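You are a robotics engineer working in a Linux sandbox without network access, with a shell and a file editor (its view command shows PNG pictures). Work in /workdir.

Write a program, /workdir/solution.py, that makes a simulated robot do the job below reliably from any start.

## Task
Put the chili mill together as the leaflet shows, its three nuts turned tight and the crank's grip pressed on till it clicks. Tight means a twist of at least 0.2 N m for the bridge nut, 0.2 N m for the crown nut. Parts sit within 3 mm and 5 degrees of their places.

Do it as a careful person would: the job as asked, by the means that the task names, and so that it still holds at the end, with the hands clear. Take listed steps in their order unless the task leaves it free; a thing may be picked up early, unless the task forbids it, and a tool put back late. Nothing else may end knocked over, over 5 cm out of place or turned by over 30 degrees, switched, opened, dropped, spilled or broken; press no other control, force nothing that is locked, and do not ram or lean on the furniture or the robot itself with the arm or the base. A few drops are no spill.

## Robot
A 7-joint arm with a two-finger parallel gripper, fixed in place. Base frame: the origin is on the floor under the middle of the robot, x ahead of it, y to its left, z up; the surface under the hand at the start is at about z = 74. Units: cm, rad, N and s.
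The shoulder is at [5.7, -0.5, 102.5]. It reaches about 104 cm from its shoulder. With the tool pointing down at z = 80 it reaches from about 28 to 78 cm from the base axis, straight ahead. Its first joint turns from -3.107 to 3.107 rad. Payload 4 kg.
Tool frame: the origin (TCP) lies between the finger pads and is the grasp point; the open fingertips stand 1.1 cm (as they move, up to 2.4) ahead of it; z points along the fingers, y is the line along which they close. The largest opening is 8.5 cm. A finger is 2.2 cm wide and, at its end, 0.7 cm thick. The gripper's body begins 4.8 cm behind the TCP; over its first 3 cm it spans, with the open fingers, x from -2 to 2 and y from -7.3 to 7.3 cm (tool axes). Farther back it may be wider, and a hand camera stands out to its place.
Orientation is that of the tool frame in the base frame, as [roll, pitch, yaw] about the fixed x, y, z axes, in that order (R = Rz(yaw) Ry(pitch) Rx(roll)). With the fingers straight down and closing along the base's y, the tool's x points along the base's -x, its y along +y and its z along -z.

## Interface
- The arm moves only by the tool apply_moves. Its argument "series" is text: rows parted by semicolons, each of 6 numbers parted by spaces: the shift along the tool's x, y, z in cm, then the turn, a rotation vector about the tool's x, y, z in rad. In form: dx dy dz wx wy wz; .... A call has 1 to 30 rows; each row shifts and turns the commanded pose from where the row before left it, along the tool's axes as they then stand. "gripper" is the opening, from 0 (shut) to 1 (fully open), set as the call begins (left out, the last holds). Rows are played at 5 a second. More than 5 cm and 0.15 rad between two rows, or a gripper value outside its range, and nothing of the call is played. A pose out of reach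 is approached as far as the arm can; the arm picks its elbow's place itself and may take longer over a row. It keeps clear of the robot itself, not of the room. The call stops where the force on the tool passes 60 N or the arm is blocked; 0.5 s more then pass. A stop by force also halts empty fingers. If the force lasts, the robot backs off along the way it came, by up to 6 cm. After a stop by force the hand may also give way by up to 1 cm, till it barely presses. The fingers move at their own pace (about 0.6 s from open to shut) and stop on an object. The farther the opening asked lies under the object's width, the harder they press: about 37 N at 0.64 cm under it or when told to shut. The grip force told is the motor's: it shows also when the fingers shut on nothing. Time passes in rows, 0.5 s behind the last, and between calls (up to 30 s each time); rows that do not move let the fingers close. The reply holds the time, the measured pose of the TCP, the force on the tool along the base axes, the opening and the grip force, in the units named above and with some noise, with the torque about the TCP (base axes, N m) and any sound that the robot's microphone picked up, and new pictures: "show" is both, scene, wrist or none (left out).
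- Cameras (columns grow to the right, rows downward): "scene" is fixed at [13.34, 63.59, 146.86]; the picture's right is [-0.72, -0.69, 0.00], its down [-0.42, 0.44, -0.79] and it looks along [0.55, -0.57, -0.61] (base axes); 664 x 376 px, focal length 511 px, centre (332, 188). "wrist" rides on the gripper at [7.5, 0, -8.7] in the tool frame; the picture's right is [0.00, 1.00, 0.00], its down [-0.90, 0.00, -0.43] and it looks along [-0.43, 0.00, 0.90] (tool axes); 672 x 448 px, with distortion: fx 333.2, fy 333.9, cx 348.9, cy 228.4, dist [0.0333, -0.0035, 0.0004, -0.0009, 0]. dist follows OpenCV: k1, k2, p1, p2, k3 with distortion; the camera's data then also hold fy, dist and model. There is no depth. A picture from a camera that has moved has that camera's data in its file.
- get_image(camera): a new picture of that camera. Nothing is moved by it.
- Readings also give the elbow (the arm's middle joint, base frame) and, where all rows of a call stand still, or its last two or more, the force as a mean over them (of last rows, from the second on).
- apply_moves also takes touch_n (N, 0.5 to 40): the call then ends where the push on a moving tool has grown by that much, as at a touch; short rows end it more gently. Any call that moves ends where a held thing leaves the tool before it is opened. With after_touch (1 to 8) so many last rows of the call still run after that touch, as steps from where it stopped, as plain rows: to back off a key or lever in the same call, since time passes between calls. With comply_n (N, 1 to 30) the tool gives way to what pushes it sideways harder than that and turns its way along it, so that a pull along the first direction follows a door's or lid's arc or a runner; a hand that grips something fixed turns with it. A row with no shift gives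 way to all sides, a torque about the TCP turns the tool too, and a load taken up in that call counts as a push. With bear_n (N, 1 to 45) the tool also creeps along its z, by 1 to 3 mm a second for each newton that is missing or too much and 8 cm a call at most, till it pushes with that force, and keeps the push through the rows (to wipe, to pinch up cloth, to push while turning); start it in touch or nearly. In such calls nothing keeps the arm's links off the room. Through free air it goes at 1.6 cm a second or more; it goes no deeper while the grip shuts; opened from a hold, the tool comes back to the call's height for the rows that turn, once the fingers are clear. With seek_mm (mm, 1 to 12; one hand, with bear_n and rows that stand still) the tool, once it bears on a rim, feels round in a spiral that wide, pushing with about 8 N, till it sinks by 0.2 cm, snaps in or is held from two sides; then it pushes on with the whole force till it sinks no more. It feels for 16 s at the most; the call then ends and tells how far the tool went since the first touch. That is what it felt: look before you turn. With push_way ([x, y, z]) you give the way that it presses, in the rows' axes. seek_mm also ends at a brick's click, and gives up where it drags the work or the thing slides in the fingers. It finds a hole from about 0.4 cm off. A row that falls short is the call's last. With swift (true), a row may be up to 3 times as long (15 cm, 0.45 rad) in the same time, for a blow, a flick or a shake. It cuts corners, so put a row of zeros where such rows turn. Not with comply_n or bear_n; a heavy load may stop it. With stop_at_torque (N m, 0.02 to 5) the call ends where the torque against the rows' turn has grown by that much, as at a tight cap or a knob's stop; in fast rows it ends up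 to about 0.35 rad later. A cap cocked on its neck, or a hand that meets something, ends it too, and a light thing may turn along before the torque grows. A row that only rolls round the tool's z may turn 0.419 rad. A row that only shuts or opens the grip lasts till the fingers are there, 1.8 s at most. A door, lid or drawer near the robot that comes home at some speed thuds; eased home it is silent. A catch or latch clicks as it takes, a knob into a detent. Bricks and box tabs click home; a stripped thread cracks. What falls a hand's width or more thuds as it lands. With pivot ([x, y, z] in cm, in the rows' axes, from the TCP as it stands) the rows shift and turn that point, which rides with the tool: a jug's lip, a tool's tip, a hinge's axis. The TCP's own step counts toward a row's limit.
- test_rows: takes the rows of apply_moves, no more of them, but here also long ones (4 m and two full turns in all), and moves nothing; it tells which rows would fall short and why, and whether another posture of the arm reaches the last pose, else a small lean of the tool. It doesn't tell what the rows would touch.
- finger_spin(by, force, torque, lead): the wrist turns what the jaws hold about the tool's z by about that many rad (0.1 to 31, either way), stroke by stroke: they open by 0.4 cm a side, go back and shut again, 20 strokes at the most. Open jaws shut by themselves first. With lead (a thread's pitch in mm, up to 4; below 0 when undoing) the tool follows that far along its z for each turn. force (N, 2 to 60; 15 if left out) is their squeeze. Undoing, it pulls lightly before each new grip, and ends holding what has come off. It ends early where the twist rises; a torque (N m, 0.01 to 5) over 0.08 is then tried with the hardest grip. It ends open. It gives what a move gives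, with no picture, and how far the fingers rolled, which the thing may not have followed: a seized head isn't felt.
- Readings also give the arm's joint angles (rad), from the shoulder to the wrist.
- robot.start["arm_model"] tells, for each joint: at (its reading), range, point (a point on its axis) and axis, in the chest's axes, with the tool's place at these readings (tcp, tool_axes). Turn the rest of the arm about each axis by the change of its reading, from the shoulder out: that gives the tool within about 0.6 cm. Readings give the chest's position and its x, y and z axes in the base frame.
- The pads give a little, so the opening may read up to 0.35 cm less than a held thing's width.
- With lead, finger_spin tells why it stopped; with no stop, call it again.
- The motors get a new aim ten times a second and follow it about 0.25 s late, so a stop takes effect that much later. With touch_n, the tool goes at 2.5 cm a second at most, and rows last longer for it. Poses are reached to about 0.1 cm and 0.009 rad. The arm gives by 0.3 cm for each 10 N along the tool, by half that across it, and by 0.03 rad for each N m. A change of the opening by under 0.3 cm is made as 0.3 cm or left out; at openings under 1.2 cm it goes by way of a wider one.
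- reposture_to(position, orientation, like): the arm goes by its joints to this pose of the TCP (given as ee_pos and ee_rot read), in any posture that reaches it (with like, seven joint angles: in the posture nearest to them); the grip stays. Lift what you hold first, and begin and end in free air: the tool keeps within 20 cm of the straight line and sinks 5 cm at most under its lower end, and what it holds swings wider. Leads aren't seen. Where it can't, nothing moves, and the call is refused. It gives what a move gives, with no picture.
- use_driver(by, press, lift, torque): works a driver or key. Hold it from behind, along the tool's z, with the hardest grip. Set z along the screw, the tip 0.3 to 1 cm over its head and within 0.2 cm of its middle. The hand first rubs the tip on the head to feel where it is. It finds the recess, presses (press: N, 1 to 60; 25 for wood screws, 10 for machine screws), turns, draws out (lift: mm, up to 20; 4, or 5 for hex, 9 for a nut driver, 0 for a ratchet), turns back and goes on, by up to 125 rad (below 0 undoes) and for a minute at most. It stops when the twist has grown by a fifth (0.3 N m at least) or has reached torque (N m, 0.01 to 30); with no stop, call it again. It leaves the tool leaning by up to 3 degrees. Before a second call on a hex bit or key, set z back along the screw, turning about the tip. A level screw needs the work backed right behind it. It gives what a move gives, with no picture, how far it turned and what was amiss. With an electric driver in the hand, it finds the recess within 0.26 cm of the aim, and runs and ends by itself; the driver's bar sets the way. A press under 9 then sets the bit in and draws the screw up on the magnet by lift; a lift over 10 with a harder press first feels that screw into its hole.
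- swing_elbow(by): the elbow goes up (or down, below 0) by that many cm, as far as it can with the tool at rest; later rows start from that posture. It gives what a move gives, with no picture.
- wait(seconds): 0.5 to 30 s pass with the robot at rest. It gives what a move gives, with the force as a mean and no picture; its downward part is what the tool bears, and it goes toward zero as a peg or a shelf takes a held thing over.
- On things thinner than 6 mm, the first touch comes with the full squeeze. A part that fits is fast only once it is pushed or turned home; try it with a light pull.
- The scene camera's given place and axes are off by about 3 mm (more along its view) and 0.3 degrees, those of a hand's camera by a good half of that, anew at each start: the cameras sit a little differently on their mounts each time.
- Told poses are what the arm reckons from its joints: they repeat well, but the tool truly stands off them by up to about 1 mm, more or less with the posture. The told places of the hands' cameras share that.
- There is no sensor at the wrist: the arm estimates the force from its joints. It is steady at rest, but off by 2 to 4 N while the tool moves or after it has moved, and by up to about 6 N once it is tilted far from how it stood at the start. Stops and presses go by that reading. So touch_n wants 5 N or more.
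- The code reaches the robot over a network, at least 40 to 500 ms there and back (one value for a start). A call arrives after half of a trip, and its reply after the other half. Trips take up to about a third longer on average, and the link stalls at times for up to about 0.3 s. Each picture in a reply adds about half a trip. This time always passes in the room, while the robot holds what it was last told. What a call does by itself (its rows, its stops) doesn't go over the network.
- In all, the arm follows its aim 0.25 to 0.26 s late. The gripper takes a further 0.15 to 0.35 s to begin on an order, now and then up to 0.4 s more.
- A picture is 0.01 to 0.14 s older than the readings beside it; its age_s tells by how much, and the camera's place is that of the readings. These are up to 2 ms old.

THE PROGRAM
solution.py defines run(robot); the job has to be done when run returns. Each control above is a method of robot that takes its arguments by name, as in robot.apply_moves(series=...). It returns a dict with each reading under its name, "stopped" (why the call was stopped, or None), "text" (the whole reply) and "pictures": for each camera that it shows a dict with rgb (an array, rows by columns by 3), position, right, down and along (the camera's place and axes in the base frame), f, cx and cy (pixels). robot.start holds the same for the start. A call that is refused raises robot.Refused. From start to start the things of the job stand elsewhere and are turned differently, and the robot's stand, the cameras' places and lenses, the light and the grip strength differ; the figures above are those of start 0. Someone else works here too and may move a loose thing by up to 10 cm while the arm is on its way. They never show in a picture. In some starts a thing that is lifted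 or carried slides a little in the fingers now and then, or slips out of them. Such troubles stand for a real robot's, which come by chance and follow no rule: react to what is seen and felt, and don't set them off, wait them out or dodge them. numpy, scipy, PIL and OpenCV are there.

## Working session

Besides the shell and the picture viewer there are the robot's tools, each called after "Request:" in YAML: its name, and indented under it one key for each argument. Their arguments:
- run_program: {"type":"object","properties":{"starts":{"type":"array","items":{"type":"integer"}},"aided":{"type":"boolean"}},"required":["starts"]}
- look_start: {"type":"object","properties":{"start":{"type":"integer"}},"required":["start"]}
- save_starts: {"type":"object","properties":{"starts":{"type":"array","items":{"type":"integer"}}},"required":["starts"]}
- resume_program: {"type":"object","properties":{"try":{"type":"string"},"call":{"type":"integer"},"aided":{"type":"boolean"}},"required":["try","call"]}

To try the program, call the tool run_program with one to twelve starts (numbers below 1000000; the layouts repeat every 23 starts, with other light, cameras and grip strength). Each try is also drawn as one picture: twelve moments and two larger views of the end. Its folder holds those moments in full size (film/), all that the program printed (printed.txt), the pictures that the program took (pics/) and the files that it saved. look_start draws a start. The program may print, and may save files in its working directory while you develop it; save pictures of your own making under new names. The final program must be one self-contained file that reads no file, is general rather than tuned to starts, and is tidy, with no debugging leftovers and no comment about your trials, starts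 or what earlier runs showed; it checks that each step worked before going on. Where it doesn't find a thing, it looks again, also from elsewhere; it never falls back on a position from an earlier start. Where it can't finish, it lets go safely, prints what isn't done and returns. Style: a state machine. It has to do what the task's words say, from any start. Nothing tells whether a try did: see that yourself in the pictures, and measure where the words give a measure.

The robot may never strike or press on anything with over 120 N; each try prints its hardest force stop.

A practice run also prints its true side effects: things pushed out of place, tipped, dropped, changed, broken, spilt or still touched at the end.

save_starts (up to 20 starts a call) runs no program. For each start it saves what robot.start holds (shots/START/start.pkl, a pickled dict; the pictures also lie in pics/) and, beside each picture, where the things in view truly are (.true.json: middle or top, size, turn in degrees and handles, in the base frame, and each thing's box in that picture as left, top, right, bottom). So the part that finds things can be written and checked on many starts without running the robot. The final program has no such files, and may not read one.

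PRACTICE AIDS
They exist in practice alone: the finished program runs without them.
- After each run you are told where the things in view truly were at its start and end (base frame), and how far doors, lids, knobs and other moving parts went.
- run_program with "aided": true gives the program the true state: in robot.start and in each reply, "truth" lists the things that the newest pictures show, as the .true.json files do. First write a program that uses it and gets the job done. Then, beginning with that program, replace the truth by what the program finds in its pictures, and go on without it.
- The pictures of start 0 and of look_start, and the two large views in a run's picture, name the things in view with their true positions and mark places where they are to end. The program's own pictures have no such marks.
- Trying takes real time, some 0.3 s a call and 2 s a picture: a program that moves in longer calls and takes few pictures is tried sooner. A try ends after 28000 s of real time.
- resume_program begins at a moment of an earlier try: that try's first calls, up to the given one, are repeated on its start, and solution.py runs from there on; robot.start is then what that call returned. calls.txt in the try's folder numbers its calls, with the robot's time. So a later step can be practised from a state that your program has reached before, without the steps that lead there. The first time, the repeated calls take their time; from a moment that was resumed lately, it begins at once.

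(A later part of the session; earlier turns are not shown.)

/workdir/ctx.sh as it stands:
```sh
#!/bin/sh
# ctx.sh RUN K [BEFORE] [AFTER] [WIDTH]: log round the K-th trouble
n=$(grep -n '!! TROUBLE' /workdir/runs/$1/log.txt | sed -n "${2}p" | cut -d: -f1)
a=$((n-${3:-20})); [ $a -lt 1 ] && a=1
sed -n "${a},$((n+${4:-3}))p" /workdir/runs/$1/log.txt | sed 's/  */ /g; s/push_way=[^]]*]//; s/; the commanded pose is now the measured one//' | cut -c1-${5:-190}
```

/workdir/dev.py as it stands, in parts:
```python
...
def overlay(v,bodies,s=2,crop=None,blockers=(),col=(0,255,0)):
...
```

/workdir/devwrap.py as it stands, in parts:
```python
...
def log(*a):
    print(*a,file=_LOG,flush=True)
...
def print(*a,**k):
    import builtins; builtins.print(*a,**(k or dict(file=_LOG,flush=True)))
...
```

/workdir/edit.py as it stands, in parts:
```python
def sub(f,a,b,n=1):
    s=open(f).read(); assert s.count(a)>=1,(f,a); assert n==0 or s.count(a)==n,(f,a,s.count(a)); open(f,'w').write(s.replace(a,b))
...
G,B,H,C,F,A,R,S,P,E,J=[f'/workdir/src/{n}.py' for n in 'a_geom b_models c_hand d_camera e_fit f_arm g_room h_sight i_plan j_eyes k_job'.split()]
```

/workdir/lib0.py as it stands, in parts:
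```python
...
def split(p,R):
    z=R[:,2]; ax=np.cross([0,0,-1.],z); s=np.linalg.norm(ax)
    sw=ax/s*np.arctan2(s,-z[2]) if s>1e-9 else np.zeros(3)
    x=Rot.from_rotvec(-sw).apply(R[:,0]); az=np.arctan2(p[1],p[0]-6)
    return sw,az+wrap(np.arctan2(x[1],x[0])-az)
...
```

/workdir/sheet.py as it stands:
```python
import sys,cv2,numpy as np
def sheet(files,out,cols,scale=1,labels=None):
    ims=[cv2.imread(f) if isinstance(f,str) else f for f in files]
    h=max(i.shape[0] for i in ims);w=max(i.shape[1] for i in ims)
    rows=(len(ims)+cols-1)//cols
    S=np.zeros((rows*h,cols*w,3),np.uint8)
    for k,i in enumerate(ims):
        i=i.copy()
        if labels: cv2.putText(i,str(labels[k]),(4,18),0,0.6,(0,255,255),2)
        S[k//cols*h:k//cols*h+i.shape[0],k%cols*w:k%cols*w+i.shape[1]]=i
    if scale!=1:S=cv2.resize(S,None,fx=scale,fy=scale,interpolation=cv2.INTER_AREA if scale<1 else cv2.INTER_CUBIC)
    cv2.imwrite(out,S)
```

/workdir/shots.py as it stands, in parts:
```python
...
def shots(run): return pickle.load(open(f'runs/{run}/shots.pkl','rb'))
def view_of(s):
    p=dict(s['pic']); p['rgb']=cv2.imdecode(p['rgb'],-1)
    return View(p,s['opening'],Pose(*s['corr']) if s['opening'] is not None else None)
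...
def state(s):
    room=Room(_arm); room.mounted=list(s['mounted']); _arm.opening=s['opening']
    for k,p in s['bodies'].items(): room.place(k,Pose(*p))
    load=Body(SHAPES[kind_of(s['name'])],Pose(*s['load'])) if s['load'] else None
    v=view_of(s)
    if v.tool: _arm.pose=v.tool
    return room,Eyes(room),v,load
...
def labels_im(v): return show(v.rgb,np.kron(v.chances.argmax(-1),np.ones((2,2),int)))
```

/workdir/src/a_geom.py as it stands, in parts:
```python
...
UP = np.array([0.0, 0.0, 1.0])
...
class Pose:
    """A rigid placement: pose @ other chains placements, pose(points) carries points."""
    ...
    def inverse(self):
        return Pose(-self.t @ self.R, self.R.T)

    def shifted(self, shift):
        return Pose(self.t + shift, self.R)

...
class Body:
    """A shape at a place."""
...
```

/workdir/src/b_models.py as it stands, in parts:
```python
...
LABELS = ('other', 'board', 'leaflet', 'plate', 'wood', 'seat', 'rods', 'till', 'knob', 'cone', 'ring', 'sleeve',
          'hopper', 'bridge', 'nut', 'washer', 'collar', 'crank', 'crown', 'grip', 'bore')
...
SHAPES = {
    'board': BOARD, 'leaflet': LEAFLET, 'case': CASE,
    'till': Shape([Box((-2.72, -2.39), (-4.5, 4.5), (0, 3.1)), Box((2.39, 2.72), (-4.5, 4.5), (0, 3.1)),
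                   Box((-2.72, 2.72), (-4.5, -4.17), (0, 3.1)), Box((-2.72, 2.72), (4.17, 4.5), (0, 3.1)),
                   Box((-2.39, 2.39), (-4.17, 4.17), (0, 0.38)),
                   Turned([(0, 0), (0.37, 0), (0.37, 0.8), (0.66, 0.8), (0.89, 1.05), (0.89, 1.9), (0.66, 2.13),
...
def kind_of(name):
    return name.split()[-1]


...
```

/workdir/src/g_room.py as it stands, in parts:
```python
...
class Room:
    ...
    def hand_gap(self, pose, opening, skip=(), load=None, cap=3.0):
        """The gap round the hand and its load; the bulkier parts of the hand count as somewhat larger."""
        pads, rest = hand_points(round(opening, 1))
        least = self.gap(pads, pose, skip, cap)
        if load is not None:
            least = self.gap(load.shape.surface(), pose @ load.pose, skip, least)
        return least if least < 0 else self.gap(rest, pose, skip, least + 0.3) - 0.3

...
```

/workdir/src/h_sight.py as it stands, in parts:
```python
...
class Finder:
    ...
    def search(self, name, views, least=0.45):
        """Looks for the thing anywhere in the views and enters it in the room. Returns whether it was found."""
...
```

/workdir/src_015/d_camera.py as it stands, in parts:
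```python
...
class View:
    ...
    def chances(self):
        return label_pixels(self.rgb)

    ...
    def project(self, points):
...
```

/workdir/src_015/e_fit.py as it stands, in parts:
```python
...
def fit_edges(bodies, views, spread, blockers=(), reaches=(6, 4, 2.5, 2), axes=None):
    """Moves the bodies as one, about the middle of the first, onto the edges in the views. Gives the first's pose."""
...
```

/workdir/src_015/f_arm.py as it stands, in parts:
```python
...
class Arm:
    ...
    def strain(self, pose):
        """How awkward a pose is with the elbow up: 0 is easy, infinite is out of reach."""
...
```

```bash
cd /workdir; ./ctx.sh 016_start53 1 14 1; echo; ./ctx.sh 016_start53 2 12 0; echo; grep TROUBLE runs/016_*/log.txt | sed 's/runs.016_start//; s/.log.txt:!! TROUBLE//' | uniq -c
```

```text
 #280 picture 79 wrist
 estimate: crank 1 views merit 1.22 at [ 65.32 -15.01 77. ] axis [ 0. -0. 1.] err [0.02 0.09 0.4 ] tilt 0/7 (0.3s)
 #281 t716 26 rows gripper=1.0 -> [ 65.52 -15.62 86.27] F[-0.9 -0.8 -0.5] w8.53 
 #282 picture 80 wrist
 estimate: crank 2 views merit 1.27 at [ 65.24 -15. 76.65] axis [ 0.1 -0.08 0.99] err [-0.06 0.1 0.05] tilt 7/7 (0.1s)
 transfer: crank pitch 0 cost 0.3+0.4 open 3.4 (1.7s)
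== take crank
 #283 t726 29 rows gripper=0.4 -> [ 65.05 -14.37 82.31] F[-0.2 -1.6 -0.4] w3.40 
 #284 picture 81 wrist
 confirm: [ 0.01 -0.05 0. ] err [-0.01 0.07 0.05] tilt 7/7 (0.1s)
 #285 t729 7 rows touch_n=10 -> [ 64.76 -14.08 78.8 ] F[-0.8 -0.6 -0.7] w3.40 
 #286 t730 2 rows -> [ 64.8 -14.26 78.95] F[-1. -1.1 -0.6] w3.40 
 #287 t732 2 rows -> [ 64.73 -14.09 78.88] F[-1. -1.4 -0.7] w3.40 
 #288 t734 3 rows gripper=0.07 -> [ 64.77 -14.12 78.98] F[-0.1 -0.7 2.3] w0.64 
!! TROUBLE the crank is not between the fingers
take: the crank is not between the fingers

 #310 picture 91 wrist
 estimate: crank 1 views merit 1.16 at [ 65.12 -14.86 76.11] axis [-0.01 -0.23 0.97] err [-0.18 0.24 -0.49] tilt 13/7 (0.2s)
 #311 t780 24 rows gripper=1.0 -> [ 64.85 -15.39 85.31] F[ 0.3 -1.9 0.2] w8.48 
 #312 picture 92 wrist
 estimate: crank 2 views merit 1.25 at [ 65.24 -15. 76.6 ] axis [ 0.09 -0.11 0.99] err [-0.06 0.1 -0. ] tilt 8/7 (0.3s)
 transfer: crank pitch 0 cost 0.3+0.0 open 3.4 (0.2s)
== take crank
 #313 t787 24 rows gripper=0.4 -> [ 64.96 -14.54 82.31] F[ 0.1 -1. -1.2] w3.32 
 #314 picture 93 wrist
 confirm: [ 0. 0.01 -0. ] err [-0.09 0.09 -0. ] tilt 8/7 (0.1s)
 #315 t791 9 rows touch_n=10 -> [ 64.65 -14.22 78.83] F[ 0.3 -1.1 -0.8] w3.32 
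 #316 t793 3 rows gripper=0.07 -> [ 64.73 -14.22 78.97] F[-1.4 -0.5 2.2] w0.41 
!! TROUBLE the crank is not between the fingers

      1 51 the arm did not get there: stopped in row 5: the held thing left the tool; the commanded pose is now the measured one
      4 53 the crank is not between the fingers
      1 54 the hopper stands 2.5 cm out of its seat
      4 54 the second nut is not where it was
      1 54 the second nut could not be made out
      1 54 there is no place to see the second nut from
      2 54 the second nut is not where it was
      2 54 the second nut could not be made out
      3 54 the second nut is not where it was
      1 54 the second nut could not be made out
      1 54 the second nut is not where it was
      1 57 the arm did not get there: stopped in row 13: the held thing left the tool; the commanded pose is now the measured one
      2 59 the crank is not between the fingers
      1 59 the crank stands 1.6 cm out of its seat
      1 60 the arm did not get there: stopped in row 4: the held thing left the tool; the commanded pose is now the measured one
      1 60 the arm did not get there: stopped in row 19: the held thing left the tool; the commanded pose is now the measured one
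      6 60 the second nut is not where it was
      1 61 there is no free way for the hand
      1 61 the second nut is not between the fingers
      1 61 the arm did not get there: stopped in row 7: the held thing left the tool; the commanded pose is now the measured one
      1 61 the arm did not get there: stopped in row 4: the held thing left the tool; the commanded pose is now the measured one
      1 67 there is no free way for the hand
      1 67 the crank stands 1.6 cm out of its seat
      1 67 the crank stands 0.9 cm out of its seat
      1 67 the crank stands 1.6 cm out of its seat
      2 67 the crank is not where it was
     10 67 the crank is not in sight
```

```bash
cd /workdir; cat shots.py labels.py; cat dev.py | head -60
```

```text
"rebuilds the program's state at a saved picture"
from tplan import *
TN={'till':'spice till','cone':'cone burr','ring':'ring burr','sleeve':'spacer sleeve','hopper':'mill hopper','bridge':'mill bridge','nut':'bridge nut','washer':'thrust washer','collar':'setting collar','crank':'mill crank','crown':'crown nut','grip':'crank grip','case':'mill case','board':'mill board','leaflet':'leaflet'}
def shots(run): return pickle.load(open(f'runs/{run}/shots.pkl','rb'))
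def view_of(s):
    p=dict(s['pic']); p['rgb']=cv2.imdecode(p['rgb'],-1)
    return View(p,s['opening'],Pose(*s['corr']) if s['opening'] is not None else None)
_arm=Arm(FakeRobot(0))
def state(s):
    room=Room(_arm); room.mounted=list(s['mounted']); _arm.opening=s['opening']
    for k,p in s['bodies'].items(): room.place(k,Pose(*p))
    load=Body(SHAPES[kind_of(s['name'])],Pose(*s['load'])) if s['load'] else None
    v=view_of(s)
    if v.tool: _arm.pose=v.tool
    return room,Eyes(room),v,load
def tru(s,name,near):
    ts=[t for t in s['truth'] if t['name']==TN[kind_of(name)]]
    return min(ts,key=lambda t:norm(np.array(t['centre'])-near)) if ts else None
def labels_im(v): return show(v.rgb,np.kron(v.chances.argmax(-1),np.ones((2,2),int)))
from poses import *
_s=pickle.load(open('shots/0/start.pkl','rb')); AM=_s['arm_model']; CH=np.array(_s['chest position'])
def fk(q):
    P=Pose(CH); pts=[]
    for a,p,ax,at in zip(q,AM['point'],AM['axis'],AM['at']):
        pts.append(P(p)); R=turn(np.array(ax)*(a-at)); P=P@Pose(np.array(p)-R@np.array(p),R)
    return pts,P(AM['tcp'])
def capsules(v,q):
    pts,tcp=fk(q); chain=[np.array([5.7,0,70.]),pts[1],pts[3],pts[5],tcp]; w,h=v.size; inner=np.zeros((h,w),np.uint8); outer=inner.copy()
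    for n,(a,b) in enumerate(zip(chain,chain[1:])):
        for s in np.linspace(0,1,30):
            p=a+s*(b-a); z=v.camera.local(p)[2]
            if z<10: continue
            u=tuple(v.project(p).astype(int)); hand=n==3 and s>0.35
            cv2.circle(outer,u,int(v.focal[0]*(11 if hand else 7.5)/z),1,-1)
            if not(n==3 and s>0.75): cv2.circle(inner,u,int(v.focal[0]*2.5/z),1,-1)
    return inner>0,outer>0
def label(v,poses,q=None,refine=True):
    items=[(kind(k),Body(ALL[kind(k)],p)) for k,p in poses.items()]
    if v.tool is None:
        big=[b for k,b in items if k in('board','case','hopper','bridge','till','ring')]; c=big[0].pose
        p,sc=fit_edges(big,[v],[.5,.5,.5,.004,.004,.004],reaches=(8,5,3,2)); v.camera=c@p.inverse()@v.camera
    elif refine:
        new=[]
        for k,b in items:
            if k not in('leaflet',) and v.frames(b.pose(b.shape.corners)).any():
                p,sc=fit_edges([b],[v],[.03 if k!='grip' else .08]*2+[.02,0,0,0],[o for n,o in items if o is not b and n not in('board','leaflet')],reaches=(3,2)); b=Body(b.shape,p)
            new.append((k,b))
        items=new
    rays=all_rays(v); L,Z=cast(v,rays,items)
    if 'leaflet' in poses:
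        L2,Z2=cast(v,rays,[('leaflet',Body(Shape([Box((-20.9,20.9),(-9.55+13.4*f,9.55-5.7*f),(0,26.5*f)) for f in np.linspace(.03,.97,20)]),poses['leaflet']))]); L[Z2<Z]=LI['leaflet']
    k3=lambda n:cv2.getStructuringElement(cv2.MORPH_ELLIPSE,(2*n+1,2*n+1))
    lf=(L==LI['leaflet']).astype(np.uint8); n=5 if v.tool is None else 8
    L[(cv2.dilate(lf,k3(n))>0)&(cv2.erode(lf,k3(2))==0)&((L==0)|(lf>0))]=IGN
    if v.tool is None:
        inner,outer=capsules(v,q); L[outer&(L!=0)]=IGN; L[inner]=0
    else:
        pads,links=fingers(v.opening)
        _,Zp=cast(v,rays,[('other',Body(pads,v.tool))]); _,Zl=cast(v,rays,[('other',Body(links,v.tool))])
        mp=(Zp<Z+0.1).astype(np.uint8); ml=(Zl<Z).astype(np.uint8)
        L[((cv2.dilate(mp,k3(2))|cv2.dilate(ml,k3(12)))>0)&(L!=0)]=IGN; L[(cv2.erode(mp,k3(2))|cv2.erode(ml|mp,k3(14)))>0]=0
    return L
def unpack(d): return {k:Pose(*p) for k,p in d.items()}
if __name__=='__main__':
    os.makedirs('train',exist_ok=True)
    for r in RUNS[int(sys.argv[1])::2]:
        T,vs=load_cal(r); P=pickle.load(open(f'runs/{r}/poses.pkl','rb')); D=pickle.load(open(f'runs/{r}/data.pkl','rb'))['D']; out=[]
        for v,p,e in zip(vs,P,D): out.append((cv2.imencode('.png',v.rgb)[1],cv2.imencode('.png',label(v,unpack(p),e['q']))[1],v.tag))
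        n=int(r.split('start')[1])
        for m in (n,n+23,n+46):
            if os.path.exists(f'shots/{m}/start.pkl'):
                s=pickle.load(open(f'shots/{m}/start.pkl','rb')); v=View(s['pictures']['scene'])
                out.append((cv2.imencode('.png',v.rgb)[1],cv2.imencode('.png',label(v,unpack(P[0]),s['joint angles']))[1],'scene'))
                v=View(s['pictures']['wrist'],8.5)
                if m==n: v.camera=v.told@Pose(HE[r][:3],turn(HE[r][3:]))
                out.append((cv2.imencode('.png',v.rgb)[1],cv2.imencode('.png',label(v,unpack(P[0])))[1],'start'))
        pickle.dump(out,open(f'train/{r}.pkl','wb')); print(r,len(out),flush=True)
"development helpers"
import pickle,glob,json,sys,time
from sheet import sheet
for _f in sorted(glob.glob('/workdir/src/*.py')): exec(compile(open(_f).read(),_f,'exec'))
np.set_printoptions(precision=3,suppress=True,linewidth=170)
def load_data(run):
    d=pickle.load(open(f'/workdir/runs/{run}/data.pkl','rb')); vs=[]
    for e in d['D']:
        p=dict(e['pic']); p['rgb']=cv2.imdecode(p['rgb'],-1); v=View(p,e['opening']); v.tag=e['tag']; v.truth=e['truth']; v.p=p; vs.append(v)
    return d['T'],vs
import os
RUNS=sorted([os.path.basename(os.path.dirname(f)) for f in glob.glob('/workdir/runs/0[01]*/data.pkl') if int(f.split('/')[3][:3])<=11],key=lambda r:int(r.split('start')[1]))
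def overlay(v,bodies,s=2,crop=None,blockers=(),col=(0,255,0)):
    px=[v.project(seen_edges(v,b,[o for o in bodies if o is not b]+list(blockers))[0]) for b in bodies]; uv=np.concatenate(px)
    lo=np.zeros(2,int); hi=v.size.copy()
    if crop and len(uv):
        lo=np.maximum(uv.min(0)-12,0).astype(int); hi=np.minimum(uv.max(0)+12,v.size).astype(int); s=crop/max(hi-lo)
    elif crop: s=crop/max(hi)
    im=cv2.resize(v.rgb[lo[1]:hi[1],lo[0]:hi[0],::-1],None,fx=s,fy=s,interpolation=cv2.INTER_CUBIC)
    for p in (uv-lo+0.5)*s-0.5: cv2.circle(im,tuple((p*16).astype(int)),14,col,-1,cv2.LINE_AA,4)
    return im
HE=pickle.load(open('/workdir/he_all.pkl','rb')) if os.path.exists('/workdir/he_all.pkl') else {}
def load_cal(run):
    T,vs=load_data(run); x=HE[run]
    for v in vs:
        if v.tag!='scene': v.camera=v.told@Pose(x[:3],turn(x[3:]))
    return T,vs
def tpose(t,local=(0,0,0)):
    return Pose(t['centre'],about_z(np.radians(t['yaw'])))@Pose(-np.array(local,float))
```

```bash
cd /workdir; export OPENBLAS_NUM_THREADS=1; ./ctx.sh 016_start61 1 8 2; cat > t5.py <<'E'
from shots import *
for run,n in (('016_start67',265),('016_start61',None)):
    S=shots(run)
    if n is None:
        L=open(f'runs/{run}/log.txt').read().split('!! TROUBLE')[0]; import re; n=int(re.findall(r'#(\d+) picture',L)[-1])
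    s=[x for x in S if x['n']==n][0]; room,eyes,v,load=state(s); name=s['name']; print(run,name,s['tag'])
    body=room.bodies.pop(name,None)
    if body is None: body=[x for x in S if x['n']<n][-1]['bodies'][name]; body=Body(SHAPES[kind_of(name)],Pose(*body))
    load=Body(body.shape,v.tool.inverse()@body.pose); w=s['opening']
    for up in (0,3,6,10,15,20):
        p=v.tool.shifted(up*UP); print(up,[(k,round(room.hand_gap(p,w,[o for o in room.bodies if o!=k],load),2)) for k in room.bodies if room.hand_gap(p,w,[o for o in room.bodies if o!=k],load)<2], room.arm.strain(p))
E
python3 t5.py
```

```text
 #44 t91 2 rows -> [51.61 -6.22 79.25] F[-1.2 0.4 -0.4] w7.42 
 #45 t92 2 rows -> [51.5 -6.28 79.28] F[-0.9 0.5 -2.6] w7.42 
 #46 t94 3 rows gripper=0.55 -> [51.51 -6.28 79.28] F[-0.5 0.4 -2.3] w5.51 
 #47 picture 22 wrist
 in_hand: moved [-0.02 -0.01 0. ] turned 0.0 share 0.39 err [-0.08 0.05 -0.08] tilt 0/0 (0.0s)
== lift till
 #48 t96 4 rows -> [51.5 -6.25 82.28] F[-1.7 0.6 -2.6] w5.51 
== carry till
!! TROUBLE there is no free way for the hand
carry: there is no free way for the hand
== recover till left -11.69
016_start67 crank take
0 [('board', 0.06), ('leaflet', 1.24), ('case', 0.7), ('crown', 1.24), ('grip', 1.24), ('till', 1.24), ('cone', 1.24), ('ring', 1.24), ('sleeve', 1.24), ('hopper', 1.24), ('bridge', 1.24), ('first nut', 1.24), ('second nut', 1.19), ('washer', 1.24), ('collar', 1.24)] 0.057037944734658355
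3 [('case', 0.75), ('hopper', 1.62), ('bridge', 0.17), ('second nut', 0.82)] 0.05465061089236819
6 [('case', 1.19), ('bridge', 0.12), ('second nut', 0.03)] 0.05250574136272335
10 [('bridge', 1.66), ('second nut', 1.02)] 0.05003769325048468
15 [] 0.04759507772221436
20 [] 0.04588815286259178
016_start61 till take
0 [('board', 0.01), ('leaflet', 1.19), ('case', 0.97), ('cone', 1.19), ('ring', 1.19), ('hopper', 1.19), ('bridge', 1.19), ('first nut', 1.19), ('second nut', 1.19), ('washer', 1.19), ('collar', 1.19), ('crank', 1.19), ('crown', 1.19), ('grip', 1.19), ('sleeve', 1.19)] 0.0003064950239282345
3 [] 0.0002809228940080687
6 [] 0.00026000996835840443
10 [] 0.0002380186751905244
15 [] 0.00021800096703033348
20 [] 0.00020442206391131193
```

```bash
cd /workdir; ./ctx.sh 016_start54 1 42 0 | grep -v "picture [0-9]" | cut -c1-175
```

```text
 estimate: hopper 2 views merit 1.24 at [ 56.67 -36.28 78.11] axis [ 0. -0. 1.] err [-0.03 0.02 0.01] tilt 0/0 (0.1s)
 transfer: hopper pitch 32 cost 0.6+0.4 open 2.5 (1.2s)
== take hopper
 #141 t286 27 rows gripper=0.29 -> [ 54.65 -31.26 85.09] F[ 1.4 -1.2 0.3] w2.48 
 confirm: [ 0.05 -0.01 0. ] err [0.02 0.01 0.01] tilt 0/0 (0.1s)
 #143 t289 7 rows touch_n=10 -> [ 53.61 -32.75 82.14] F[-0.2 -0.5 0.8] w2.44 
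 #144 t290 2 rows -> [ 53.65 -32.89 82.12] F[-0.4 0.1 0.3] w2.48 
 #145 t291 2 rows -> [ 53.64 -32.74 82.13] F[-0.2 -0.2 0.7] w2.48 
 #146 t292 3 rows gripper=0.0 -> [ 53.64 -32.74 82.12] F[-0.3 -0.3 0.8] w0.48 
 in_hand: moved [-0.39 0.01 -0.33] turned -8.6 share 0.29 err [ 0.11 0.18 -0.06] tilt 9/2 (0.1s)
== lift hopper left -9.73
 #148 t294 4 rows -> [ 53.64 -32.77 85.21] F[1.2 1.3 0.7] w0.48 
== carry hopper left -6.63
 #149 t298 13 rows -> [ 39.26 -52.87 102.83] F[ 2.3 -0.4 -0.2] w0.48 
== align hopper left 13.65
 in_hand: moved [-0.01 0.01 -0. ] turned -0.0 share 0.27 err [ 0.2 0.11 -0.14] tilt 1/10 (0.0s)
 mill_again: share True case [ 41.73 -56.97 75.2 ] -135.02 (0.1s)
== insert hopper left 13.66
 #151 t299 4 rows -> [ 39.37 -52.94 100.78] F[2.8 0.3 0.3] w0.48 
 #152 t303 14 rows touch_n=6.0 -> [ 39.38 -52.97 99.54] F[2.9 0.3 0. ] w0.48 
 #153 t308 25 rows touch_n=6.0 -> [ 39.38 -52.99 90.74] F[2.8 2.6 3.1] w0.48 stopped in row 24: TOUCH
 #154 t325 10 rows bear_n=8  seek_mm=4 -> [ 39.52 -53.37 90.32] F[ 1.1 2.5 10. ] w0.48 the tool went since the first touch: [0.17, -0.32, -0.35]
 #155 t327 3 rows -> [ 39.41 -53.07 90.42] F[2.5 0.5 8. ] w0.52 
 #156 t328 2 rows touch_n=6.0 -> [ 39.41 -53.03 90.5 ] F[1.3 1.9 5.1] w0.48 stopped in row 2: TOUCH
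 #157 t345 10 rows bear_n=8  seek_mm=4 -> [ 39.44 -53.38 90.42] F[2.8 0.8 7.6] w0.48 the tool went since the first touch: [0.08, -0.35, -0.07]
 #158 t346 3 rows -> [ 39.32 -53.18 90.39] F[ 3.6 -2.6 5.3] w0.48 
== release hopper left 1.18
 #159 t348 3 rows gripper=0.15 -> [ 39.34 -53.21 90.45] F[ 3.2 -0.6 2.1] w1.29 
 #160 t350 5 rows -> [ 39.37 -53. 94.05] F[3.4 0.6 1.8] w1.29 
== verify hopper
 #161 t353 12 rows gripper=1.0 -> [ 40.12 -57.5 95.17] F[-1.1 0. 0.4] w8.51 
 mill_again: share True case [ 41.7 -56.93 75.2 ] -135.09 (0.1s)
 off_seat: hopper 0.47 err [ 0.47 0.72 -1.04] tilt 2/6 (0.3s)
 #163 t359 25 rows gripper=1.0 -> [ 41.52 -56.96 95.73] F[ 0.2 -0.9 1.4] w8.51 
 mill_again: share True case [ 41.69 -56.96 75.2 ] -134.53 (0.1s)
 off_seat: hopper 2.54 err [0.38 0.72 1.03] tilt 0/6 (0.3s)
!! TROUBLE the hopper stands 2.5 cm out of its seat
```

```bash
cd /workdir; export OPENBLAS_NUM_THREADS=1; cat src/e_fit.py; cat > t5.py <<'E'
from shots import *
S=shots('016_start54'); ims=[]
for n in (147,150):
    s=[x for x in S if x['n']==n][0]; room,eyes,v,load=state(s)
    ims.append(overlay(v,[Body(SHAPES['hopper'],(v.tool@load.pose) if load else Pose(*[x for x in S if x['n']==142][0]['bodies']['hopper']))],s=1))
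cv2.imwrite('v/a.png',np.hstack(ims))
E
python3 t5.py
```

```text
# ---------------------------------------------------------------- fitting shapes to the edges in pictures

def seen_edges(view, body, blockers=()):
    """The edge points of a body that the view shows, and their tangents."""
    eye = body.pose.local(view.eye)
    points, tangents, shown = body.shape.all_edges(eye)
    shown &= view.frames(body.pose(points))
    shown[shown] = ~body.shape.hides(points[shown], eye)
    shown[shown] = view.shows(body.pose(points[shown]), blockers)
    return body.pose(points[shown]), tangents[shown] @ body.pose.R.T


def edge_normals(view, points, tangents):
    pixels = view.project(points)
    return pixels, unit(view.project(points + 0.01 * tangents) - pixels)[:, ::-1] * (1, -1)


def match_edges(view, points, tangents, pivot, reach):
    """For each edge point: its pixel offset, the trust in it, and how it follows a nudge about the pivot."""
    if not len(points):
        return np.zeros(0), np.zeros(0), np.zeros((0, 6))
    pixels, normals = edge_normals(view, points, tangents)
    slopes = np.stack([((view.project(points + 0.01 * e) - pixels) * normals).sum(1) / 0.01 for e in np.eye(3)], 1)
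    return (*view.nearest_edges(pixels, normals, reach), np.c_[slopes, np.cross(points - pivot, slopes)])


def pull_to_edges(edges_at, pose, spread, reaches, axes=None):
    """Moves a pose till the edges that edges_at(pose) lists, as (view, points, tangents), lie on those in the views.

    spread is how far the pose may be off: three shifts and three turns along the axes (those of the base if None).
    Returns the pose and the share of the edges that the pictures bear out.
    """
    frame = np.kron(np.eye(2), np.eye(3) if axes is None else axes)
    stiffness = frame @ np.diag(1 / np.maximum(spread, 1e-5) ** 2) @ frame.T
    first, share = pose, 0.0
    for reach in reaches:
        matches = [match_edges(*edges, pose.t, reach) for edges in edges_at(pose)]
        offsets, trust, slopes = map(np.concatenate, zip(*matches))
        step, drift = np.zeros(6), pose.step_from(first)
        for width in np.geomspace(0.6, 0.25, 5) * reach:
            weights = 0.5 * trust / (1 + ((offsets - slopes @ step) / width) ** 2) ** 2
            step = np.linalg.solve(slopes.T @ (slopes * weights[:, None]) + stiffness,
                                   slopes.T @ (weights * offsets) - stiffness @ drift)
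        pose = pose.nudged(step)
        share = float((trust * np.exp(-((offsets - slopes @ step) / 0.9) ** 2)).sum() / (len(trust) + 5))
    return pose, share


def fit_edges(bodies, views, spread, blockers=(), reaches=(6, 4, 2.5, 2), axes=None):
    """Moves the bodies as one, about the middle of the first, onto the edges in the views. Gives the first's pose."""
    pivot = Pose(bodies[0].middle)
    riding = [Body(body.shape, pivot.inverse() @ body.pose) for body in bodies]

    def edges_at(pose):
        placed = [Body(body.shape, pose @ body.pose) for body in riding]
        return [(view, *seen_edges(view, body, [b for b in placed if b is not body] + list(blockers)))
                for view in views for body in placed]

    pose, share = pull_to_edges(edges_at, pivot, spread, reaches, axes)
    return pose @ riding[0].pose, share


def camera_correction(views):
    """How the hand camera really sits on its mount, told by the edges of the open finger pads."""
    view = copy.copy(views[0])
    view.tones, view.camera = np.mean([v.tones for v in views], axis=0), CAMERA_MOUNT
    lines = [(np.linspace(a, b, count) * flip, np.tile(unit(np.subtract(b, a)) * flip, (count, 1)))
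             for a, b, count in PAD_LINES for flip in ((1, 1, 1), (1, -1, 1))]
    points, tangents = map(np.concatenate, zip(*lines))
    shifts = np.array(list(itertools.product(np.arange(-0.72, 0.73, 0.06), repeat=3)))
    pixels = view.project(points + shifts[:, None]).astype(np.float32)
    normals = edge_normals(view, points, tangents)[1].astype(np.float32)
    steps = np.subtract(*[cv2.remap(view.tones, pixels + side * normals, None, cv2.INTER_LINEAR) for side in (1, -1)])
    rough = Pose(shifts[np.minimum(np.linalg.norm(steps, axis=2), 0.3).mean(1).argmax()])
    pose, _ = pull_to_edges(lambda p: [(view, p(points), tangents)], rough, [0.2] * 3 + [0.002] * 3, (3, 2, 2))
    return CAMERA_MOUNT.inverse() @ pose.inverse() @ CAMERA_MOUNT


# ---------------------------------------------------------------- fitting shapes to labelled outlines

def miss(view, patch, point):
    return norm(cross(patch.ray, point - view.eye))


def patches_at(view, kind, point, slack=0.0):
    """The patches of that kind which may belong to a thing whose middle is at the point."""
    shape = SHAPES[kind]
    near = sorted((p for p in view.patches(labels_of(kind)) if miss(view, p, point) < shape.reach + slack),
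                  key=lambda p: miss(view, p, point))
    if kind == 'nut':
        return near[:1]
    return [p for p in near if p.area > 0.12 * max(other.area for other in near)]


def touching_planes(view, patches, point):
    """Planes through the eye that touch the patches: rows of normal, offset, tolerance and whether it may be cut."""
    rays, cut = np.concatenate([p.rays for p in patches]), np.concatenate([p.cut for p in patches])
    middle = unit(rays.mean(0))
    ways = circle(14) @ swing(UP, middle).T
    extent = rays / (rays @ middle)[:, None] @ ways.T
    normals = unit(ways - extent.max(0)[:, None] * middle)
    tolerance = 0.03 + norm(point - view.eye) / view.focal[0] + (0 if view.tool else 0.4)
    return np.c_[normals, normals @ view.eye, np.full(len(ways), tolerance), cut[extent.argmax(0)]]


def fit_outline(shape, rotations, planes, guess, spread=30.0, axes=None):
    """For each rotation, the pose in which the shape best touches the planes, and its cost.

    guess and spread tell where the shape's middle is thought to be, along the axes.
    """
    normals, offsets, widths, loose = planes[:, :3], planes[:, 3], planes[:, 4], planes[:, 5] > 0
    corners = (shape.corners - shape.middle).astype(np.float32)
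    reach = np.concatenate([(corners @ (normals @ some).swapaxes(1, 2).astype(np.float32)).max(1)
                            for some in np.array_split(rotations, len(rotations) // 100 + 1)])
    wanted = offsets - reach - normals @ guess
    axes = np.eye(3) if axes is None else axes
    stiffness = axes @ np.diag(np.ones(3) / np.square(spread)) @ axes.T
    weights = np.where(loose, 0.03, 1.0) / widths ** 2 * np.ones_like(wanted)
    outer = (normals[:, :, None] * normals[:, None]).reshape(-1, 9)
    for _ in range(7):
        shifts = np.linalg.solve((weights @ outer).reshape(-1, 3, 3) + stiffness, ((weights * wanted) @ normals)[..., None])[..., 0]
        errors = (shifts @ normals.T - wanted) / widths
        share = np.where(loose & (errors > 0), 0.03, 1.0)
        weights = share / (1 + (errors / 1.5) ** 2) / widths ** 2
    costs = (share * np.log1p((errors / 1.5) ** 2)).sum(1) + 0.4 * np.einsum('hi,ij,hj->h', shifts, stiffness, shifts)
    return guess + shifts - rotations @ shape.middle, costs


@functools.lru_cache(None)
def attitudes(kind):
    """The orientations in which a thing of that kind may lie."""
    def leaning(tilts, step):
        return [turn(tilt * way) for tilt in tilts for way in circle(max(1, round(2 * np.pi * np.sin(tilt) / step)))]

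    if kind in ROUND:
        return np.array(leaning(np.radians(np.arange(0, 91 if kind in EITHER_WAY_UP else 181, 7.5)), 0.14))
    yaws = [about_z(angle) for angle in np.radians(np.arange(0, 360, 6))]
    if kind in ('case', 'leaflet'):
        return np.array(yaws)
    long_side = np.eye(3)[SHAPES[kind].half.argmax()]
    rolled = [turn(angle * long_side) for angle in np.radians(np.arange(45, 316, 22.5))]
    return np.array([yaw @ lean for yaw in yaws for lean in leaning(np.radians([0, 8, 16, 24]), 0.19) + rolled])


def likeness(kind, pose, views, blockers=()):
    """How much of the thing the views should show at that pose, in views' worth, and how well their labels agree."""
    body = Body(CASE_BLOCK if kind == 'case' else SHAPES[kind], pose)
    inside = body.shape.surface(0.4 if body.shape.reach < 4 else round(body.shape.reach / 10, 1))
    inside = pose(inside[::len(inside) // 60 + 1] * 0.94 + body.shape.middle * 0.06)
    labels = labels_of(kind) + ('bore',) + ('rods',) * (kind == 'case')
    chances = np.concatenate([view.chance(inside[view.shows(inside, blockers)], labels) for view in views])
    return len(chances) / len(inside), float(chances.sum() / (len(chances) + 2))


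def telltale(kind, pose, views):
    """Evidence, from -1 to 1, that the thing is this way round: its one bore, its knob or its wooden top."""
    marks = {'crown': ((0, 0, 0), -UP, 'bore'), 'grip': ((0, 0, 0), -UP, 'bore'),
             'crank': ((0, 0, PIN_FOOT), UP, 'bore'), 'till': ((0, -6.0, 2.2), UP, 'knob'),
             'case': ((0, 4.3, CASE_TOP), UP, 'wood')}
    if kind not in marks:
        return 0.0
    spot, facing, label = marks[kind]
    points = pose(spot + 0.12 * circle(4))
    weights = np.array([max(0, unit(v.eye - points[0]) @ pose.R @ facing - 0.25) * v.shows(points).all() for v in views])
    votes = np.array([2 * v.chance(points, (label,)).max() - 1 for v in views])
    return float(weights @ votes / (weights.sum() + 0.15))
```

View /workdir/v/a.png

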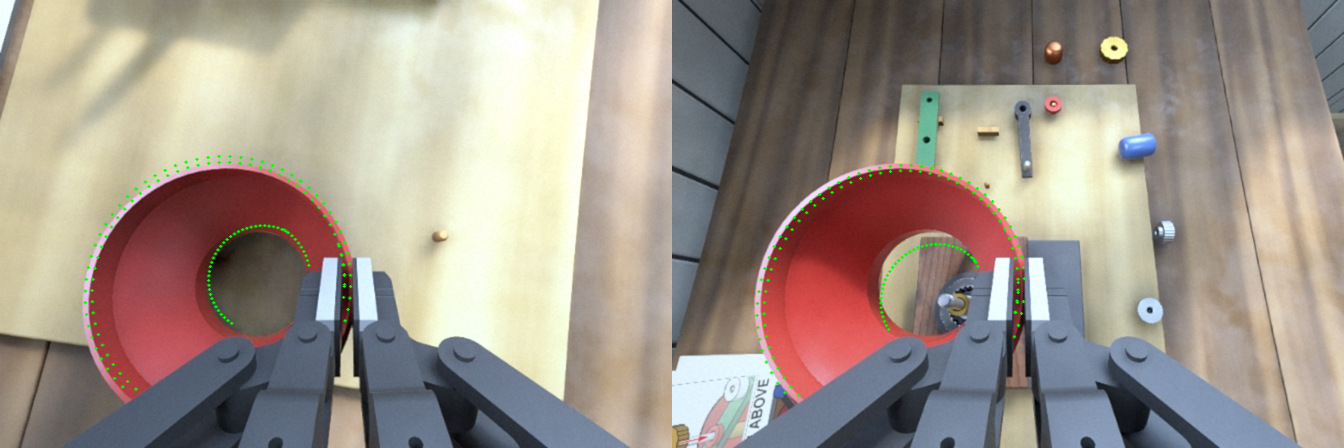

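```bash
cd /workdir; export OPENBLAS_NUM_THREADS=1; ./ctx.sh 016_start54 2 12 22 | cut -c1-150 | grep -v " rows "; cat > t5.py <<'E'
from shots import *
import re
S=shots('016_start54'); ims=[]
sel=[s for s in S if s['name']=='second nut' and s['tag']=='plan_mounting' and s['opening']][:24:3]
for s in sel:
    v=view_of(s); t=[t for t in s['truth'] if t['name']=='bridge nut' and t['tilt']>30]
    if not t: continue
    print(t[0]); c=v.project(np.array(t[0]['centre'])).astype(int); a=np.clip(c-70,0,v.size-140)
    im=v.rgb[a[1]:a[1]+140,a[0]:a[0]+140,::-1]; lb=labels_im(v)[a[1]:a[1]+140,a[0]:a[0]+140]
    ims.append(np.vstack([im,lb]))
    print([LABELS[k] for k in np.argsort(-v.chances[c[1]//2-8:c[1]//2+8,c[0]//2-8:c[0]//2+8].mean((0,1)))[:3]])
cv2.imwrite('v/a.png',np.hstack(ims))
E
python3 t5.py | cut -c1-260
```

```text
 #253 t583 finger_spin by=5 force=15 torque=0.3 lead=1.25 -> [ 45.7 -52.93 92.31] F[ 1.3 -0.5 -0.5] w4.00 fingers rolled: 4.992 | strokes: 3
== verify first nut
 #255 picture 75 wrist
 mill_again: share True case [ 41.74 -56.91 75.2 ] -134.69 (0.1s)
 off_seat: first nut 0.44 err [ 0.01 0.05 -0.01] tilt 0/0 (0.1s)
SAVED 255
== choose first nut
== plan_mounting second nut
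 #257 picture 76 wrist
 #258 picture 77 scene
!! TROUBLE the second nut is not where it was
plan_mounting: the second nut is not where it was
== recover second nut
== survey second nut
 #263 picture 78 wrist
 #265 picture 79 wrist
 #267 picture 80 wrist
 #269 picture 81 wrist
 #271 picture 82 wrist
 #273 picture 83 wrist
 #274 picture 84 scene
 estimate: second nut 7 views merit 0.85 at [ 20.04 -47.84 75.32] axis [-0.71 0.7 0. ] err [0.04 0.06 0.02] tilt 90/90 (0.5s)
 estimate: washer 7 views merit 1.50 at [ 16.98 -68.9 76.18] axis [-0. 0. 1.] err [ 0.08 -0. -0.02] tilt 0/0 (0.3s)
 estimate: collar 7 views merit 1.34 at [ 3.46 -69.68 74.5 ] axis [ 0. -0. 1.] err [ 0.06 0.02 -0. ] tilt 0/0 (0.2s)
{'name': 'bridge nut', 'centre': [20.0, -47.9, 75.3], 'size': [2.7, 2.6, 1.5], 'yaw': -135.0, 'tilt': 90, 'foot_top_z': [73.5, 77.1]}
['cone', 'bore', 'ring']
{'name': 'bridge nut', 'centre': [20.0, -47.9, 75.3], 'size': [2.7, 2.6, 1.5], 'yaw': -135.0, 'tilt': 90, 'foot_top_z': [73.5, 77.1]}
['cone', 'nut', 'bore']
{'name': 'bridge nut', 'centre': [20.0, -47.9, 75.3], 'size': [2.7, 2.6, 1.5], 'yaw': -135.0, 'tilt': 90, 'foot_top_z': [73.5, 77.1]}
['cone', 'bore', 'nut']
{'name': 'bridge nut', 'centre': [20.0, -47.9, 75.3], 'size': [2.7, 2.6, 1.5], 'yaw': -135.0, 'tilt': 90, 'foot_top_z': [73.5, 77.1]}
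['cone', 'bore', 'nut']
{'name': 'bridge nut', 'centre': [20.0, -47.9, 75.3], 'size': [2.7, 2.6, 1.5], 'yaw': -135.0, 'tilt': 90, 'foot_top_z': [73.5, 77.1]}
['cone', 'bore', 'nut']
{'name': 'bridge nut', 'centre': [20.0, -47.9, 75.3], 'size': [2.7, 2.6, 1.5], 'yaw': -135.0, 'tilt': 90, 'foot_top_z': [73.5, 77.1]}
['cone', 'nut', 'crank']
{'name': 'bridge nut', 'centre': [20.0, -47.9, 75.3], 'size': [2.7, 2.6, 1.5], 'yaw': -135.0, 'tilt': 90, 'foot_top_z': [73.5, 77.1]}
['nut', 'cone', 'crank']
{'name': 'bridge nut', 'centre': [20.0, -47.9, 75.3], 'size': [2.7, 2.6, 1.5], 'yaw': -135.0, 'tilt': 90, 'foot_top_z': [73.5, 77.1]}
['cone', 'ring', 'crank']
```

View /workdir/v/a.png

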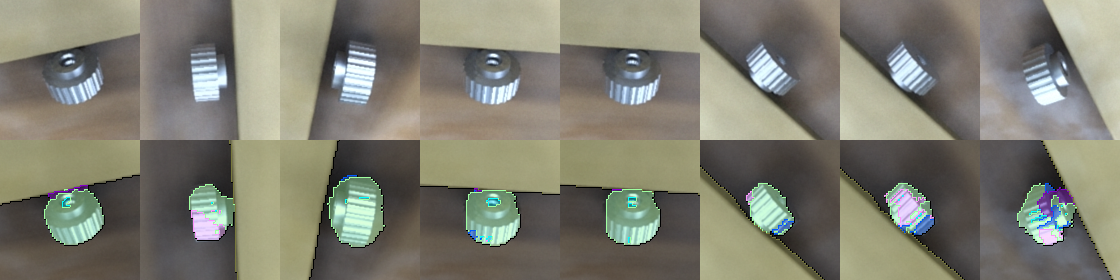

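```bash
cd /workdir; cat > inhand.py <<'E'
import re,glob,sys,collections,numpy as np
D=collections.defaultdict(list)
for f in sorted(glob.glob(sys.argv[1]+'/log.txt')):
    st=None
    for l in open(f):
        if l.startswith('== '): st=re.sub(r' left.*','',l[3:].strip()).split(' ',1)
        m=re.search(r'in_hand: moved \[(.*?)\] turned (\S+) share (\S+) err \[(.*?)\] tilt (\d+)/(\d+)',l)
        if m:
            e=np.array(m[4].split(),float); dt=abs(int(m[5])-int(m[6])); dt=min(dt,abs(180-int(m[5])-int(m[6])))
            D[st[1].split()[-1],st[0]].append((float(m[3]),np.hypot(*e[:2]),abs(e[2]),dt,f.split('/')[1][9:]))
for k,v in D.items():
    a=np.array([x[:4] for x in v]); print(f'{k[0]:7s}{k[1]:6s} n{len(v):3d} share {a[:,0].min():.2f} {np.median(a[:,0]):.2f} xy {np.median(a[:,1]):.2f} z {np.median(a[:,2]):.2f} bad:',[(x[4],x[0],round(x[1],2),round(x[2],2),x[3]) for x in v if x[1]>0.22 or x[2]>0.25 or x[3]>2][:6])
E
python3 inhand.py 'runs/016_*' | sed 's/np.float64//g; s/[()]//g'
```

```text
till   take   n 14 share 0.29 0.40 xy 0.09 z 0.04 bad: []
till   align  n 17 share 0.38 0.44 xy 0.08 z 0.04 bad: ['54', 0.39, 0.03, 0.07, 3, '54', 0.42, 0.12, 0.07, 3]
cone   take   n 13 share 0.24 0.51 xy 0.06 z 0.02 bad: []
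cone   align  n 13 share 0.35 0.52 xy 0.07 z 0.04 bad: []
ring   take   n 12 share 0.27 0.41 xy 0.05 z 0.03 bad: []
ring   align  n 12 share 0.31 0.40 xy 0.07 z 0.04 bad: []
sleeve take   n 13 share 0.47 0.56 xy 0.08 z 0.05 bad: []
sleeve align  n 13 share 0.49 0.54 xy 0.07 z 0.03 bad: []
hopper take   n 13 share 0.27 0.31 xy 0.10 z 0.09 bad: ['54', 0.29, 0.21, 0.06, 7, '54', 0.35, 0.2, 0.09, 3, '61', 0.31, 0.04, 0.14, 3, '67', 0.29, 0.26, 0.03, 5]
hopper align  n 13 share 0.24 0.35 xy 0.12 z 0.11 bad: ['54', 0.27, 0.23, 0.14, 9, '54', 0.28, 0.12, 0.07, 4, '59', 0.36, 0.24, 0.11, 1, '67', 0.24, 0.31, 0.01, 8]
bridge take   n 12 share 0.51 0.62 xy 0.07 z 0.02 bad: ['50', 0.58, 0.03, 0.0, 5, '54', 0.51, 0.06, 0.02, 5]
bridge align  n 12 share 0.49 0.64 xy 0.07 z 0.04 bad: ['50', 0.49, 0.06, 0.03, 4, '54', 0.5, 0.05, 0.0, 5]
nut    take   n 24 share 0.33 0.47 xy 0.07 z 0.05 bad: ['60', 0.4, 0.12, 0.36, 0]
nut    align  n 24 share 0.34 0.47 xy 0.06 z 0.03 bad: ['50', 0.41, 0.07, 0.04, 4, '50', 0.47, 0.05, 0.01, 4, '60', 0.39, 0.04, 0.41, 0]
washer take   n 11 share 0.48 0.56 xy 0.06 z 0.04 bad: []
washer align  n 11 share 0.44 0.52 xy 0.06 z 0.03 bad: []
collar take   n 12 share 0.35 0.41 xy 0.07 z 0.01 bad: []
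collar align  n 11 share 0.34 0.43 xy 0.04 z 0.03 bad: []
crank  take   n 13 share 0.33 0.45 xy 0.06 z 0.07 bad: ['67', 0.33, 0.13, 0.06, 3]
crank  align  n 13 share 0.36 0.45 xy 0.07 z 0.04 bad: ['58', 0.36, 0.06, 0.04, 3, '61', 0.46, 0.09, 0.02, 3, '67', 0.4, 0.09, 0.01, 8]
crown  take   n 19 share 0.39 0.54 xy 0.12 z 0.02 bad: ['57', 0.54, 0.06, 0.12, 3, '61', 0.62, 0.17, 0.06, 3, '62', 0.52, 0.06, 0.17, 3]
crown  align  n 16 share 0.42 0.55 xy 0.09 z 0.04 bad: ['57', 0.48, 0.11, 0.03, 3, '61', 0.68, 0.0, 0.13, 3, '62', 0.51, 0.07, 0.13, 3]
grip   take   n 11 share 0.36 0.50 xy 0.13 z 0.03 bad: ['53', 0.38, 0.28, 0.03, 0, '58', 0.42, 0.25, 0.04, 1]
grip   align  n 11 share 0.45 0.55 xy 0.07 z 0.08 bad: []
```

```bash
cd /workdir; export OPENBLAS_NUM_THREADS=1; cat > e1.py <<'E'
from edit import *
sub(F.replace('f_arm','e_fit'),'''def fit_edges(bodies, views, spread, blockers=(), reaches=(6, 4, 2.5, 2), axes=None):
    """Moves the bodies as one, about the middle of the first, onto the edges in the views. Gives the first's pose."""
    pivot = Pose(bodies[0].middle)
''','''def fit_edges(bodies, views, spread, blockers=(), reaches=(6, 4, 2.5, 2), axes=None, pivot=None):
    """Moves the bodies as one, about the pivot or the first's middle, onto the edges in the views.

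    Returns the first's pose and the share of the edges borne out.
    """
    pivot = Pose(bodies[0].middle if pivot is None else pivot)
''') if 0 else None
E
cat edit.py; sed -n 1,310p src/a_geom.py | grep -n "def \|^class " | cut -c1-140
```

```text
def sub(f,a,b,n=1):
    s=open(f).read(); assert s.count(a)>=1,(f,a); assert n==0 or s.count(a)==n,(f,a,s.count(a)); open(f,'w').write(s.replace(a,b))
def between(f,a,b,new):
    "replaces from marker a up to (not including) marker b"
    s=open(f).read(); i=s.index(a); j=s.index(b,i+1) if b else len(s); open(f,'w').write(s[:i]+new+s[j:])
G,B,H,C,F,A,R,S,P,E,J=[f'/workdir/src/{n}.py' for n in 'a_geom b_models c_hand d_camera e_fit f_arm g_room h_sight i_plan j_eyes k_job'.split()]
21:def unit(v):
26:def norm(v):
30:def cross(a, b):
35:def wrap(angle):
39:def turn(vector):
43:def turn_vector(rotation):
47:def about_z(angle):
51:def swing(a, b):
59:def angle_between(a, b):
63:class Pose:
66:    def __init__(self, t=(0, 0, 0), R=None):
70:    def __call__(self, points):
73:    def __matmul__(self, other):
76:    def local(self, points):
79:    def inverse(self):
82:    def shifted(self, shift):
85:    def nudged(self, step):
88:    def step_from(self, other):
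92:    def axis(self):
96:    def yaw(self):
102:def circle(count):
107:class Box:
108:    def __init__(self, x, y, z, label=None, at=None):
123:    def distance(self, points):
129:    def edges(self, eye):
133:    def surface(self, step):
139:class Turned:
143:    def __init__(self, outline, at=None, label=None):
168:    def _build_field(self):
183:    def distance(self, points):
191:    def edges(self, eye):
206:    def surface(self, step):
215:def rod(radius, low, high, x=0.0, y=0.0, label=None):
219:def tube(inner, outer, low, high, label=None):
223:class Shape:
227:    def __init__(self, solids, bores=()):
237:    def seams(self):
249:    def distance(self, points):
253:    def rough_field(self):
260:    def least_distance(self, points, cap):
269:    def surface(self, step=0.4):
275:    def all_edges(self, eye):
286:    def hides(self, points, eye, slack=0.0):
300:class Body:
303:    def __init__(self, shape, pose):
309:    def hides(self, points, eye):
```

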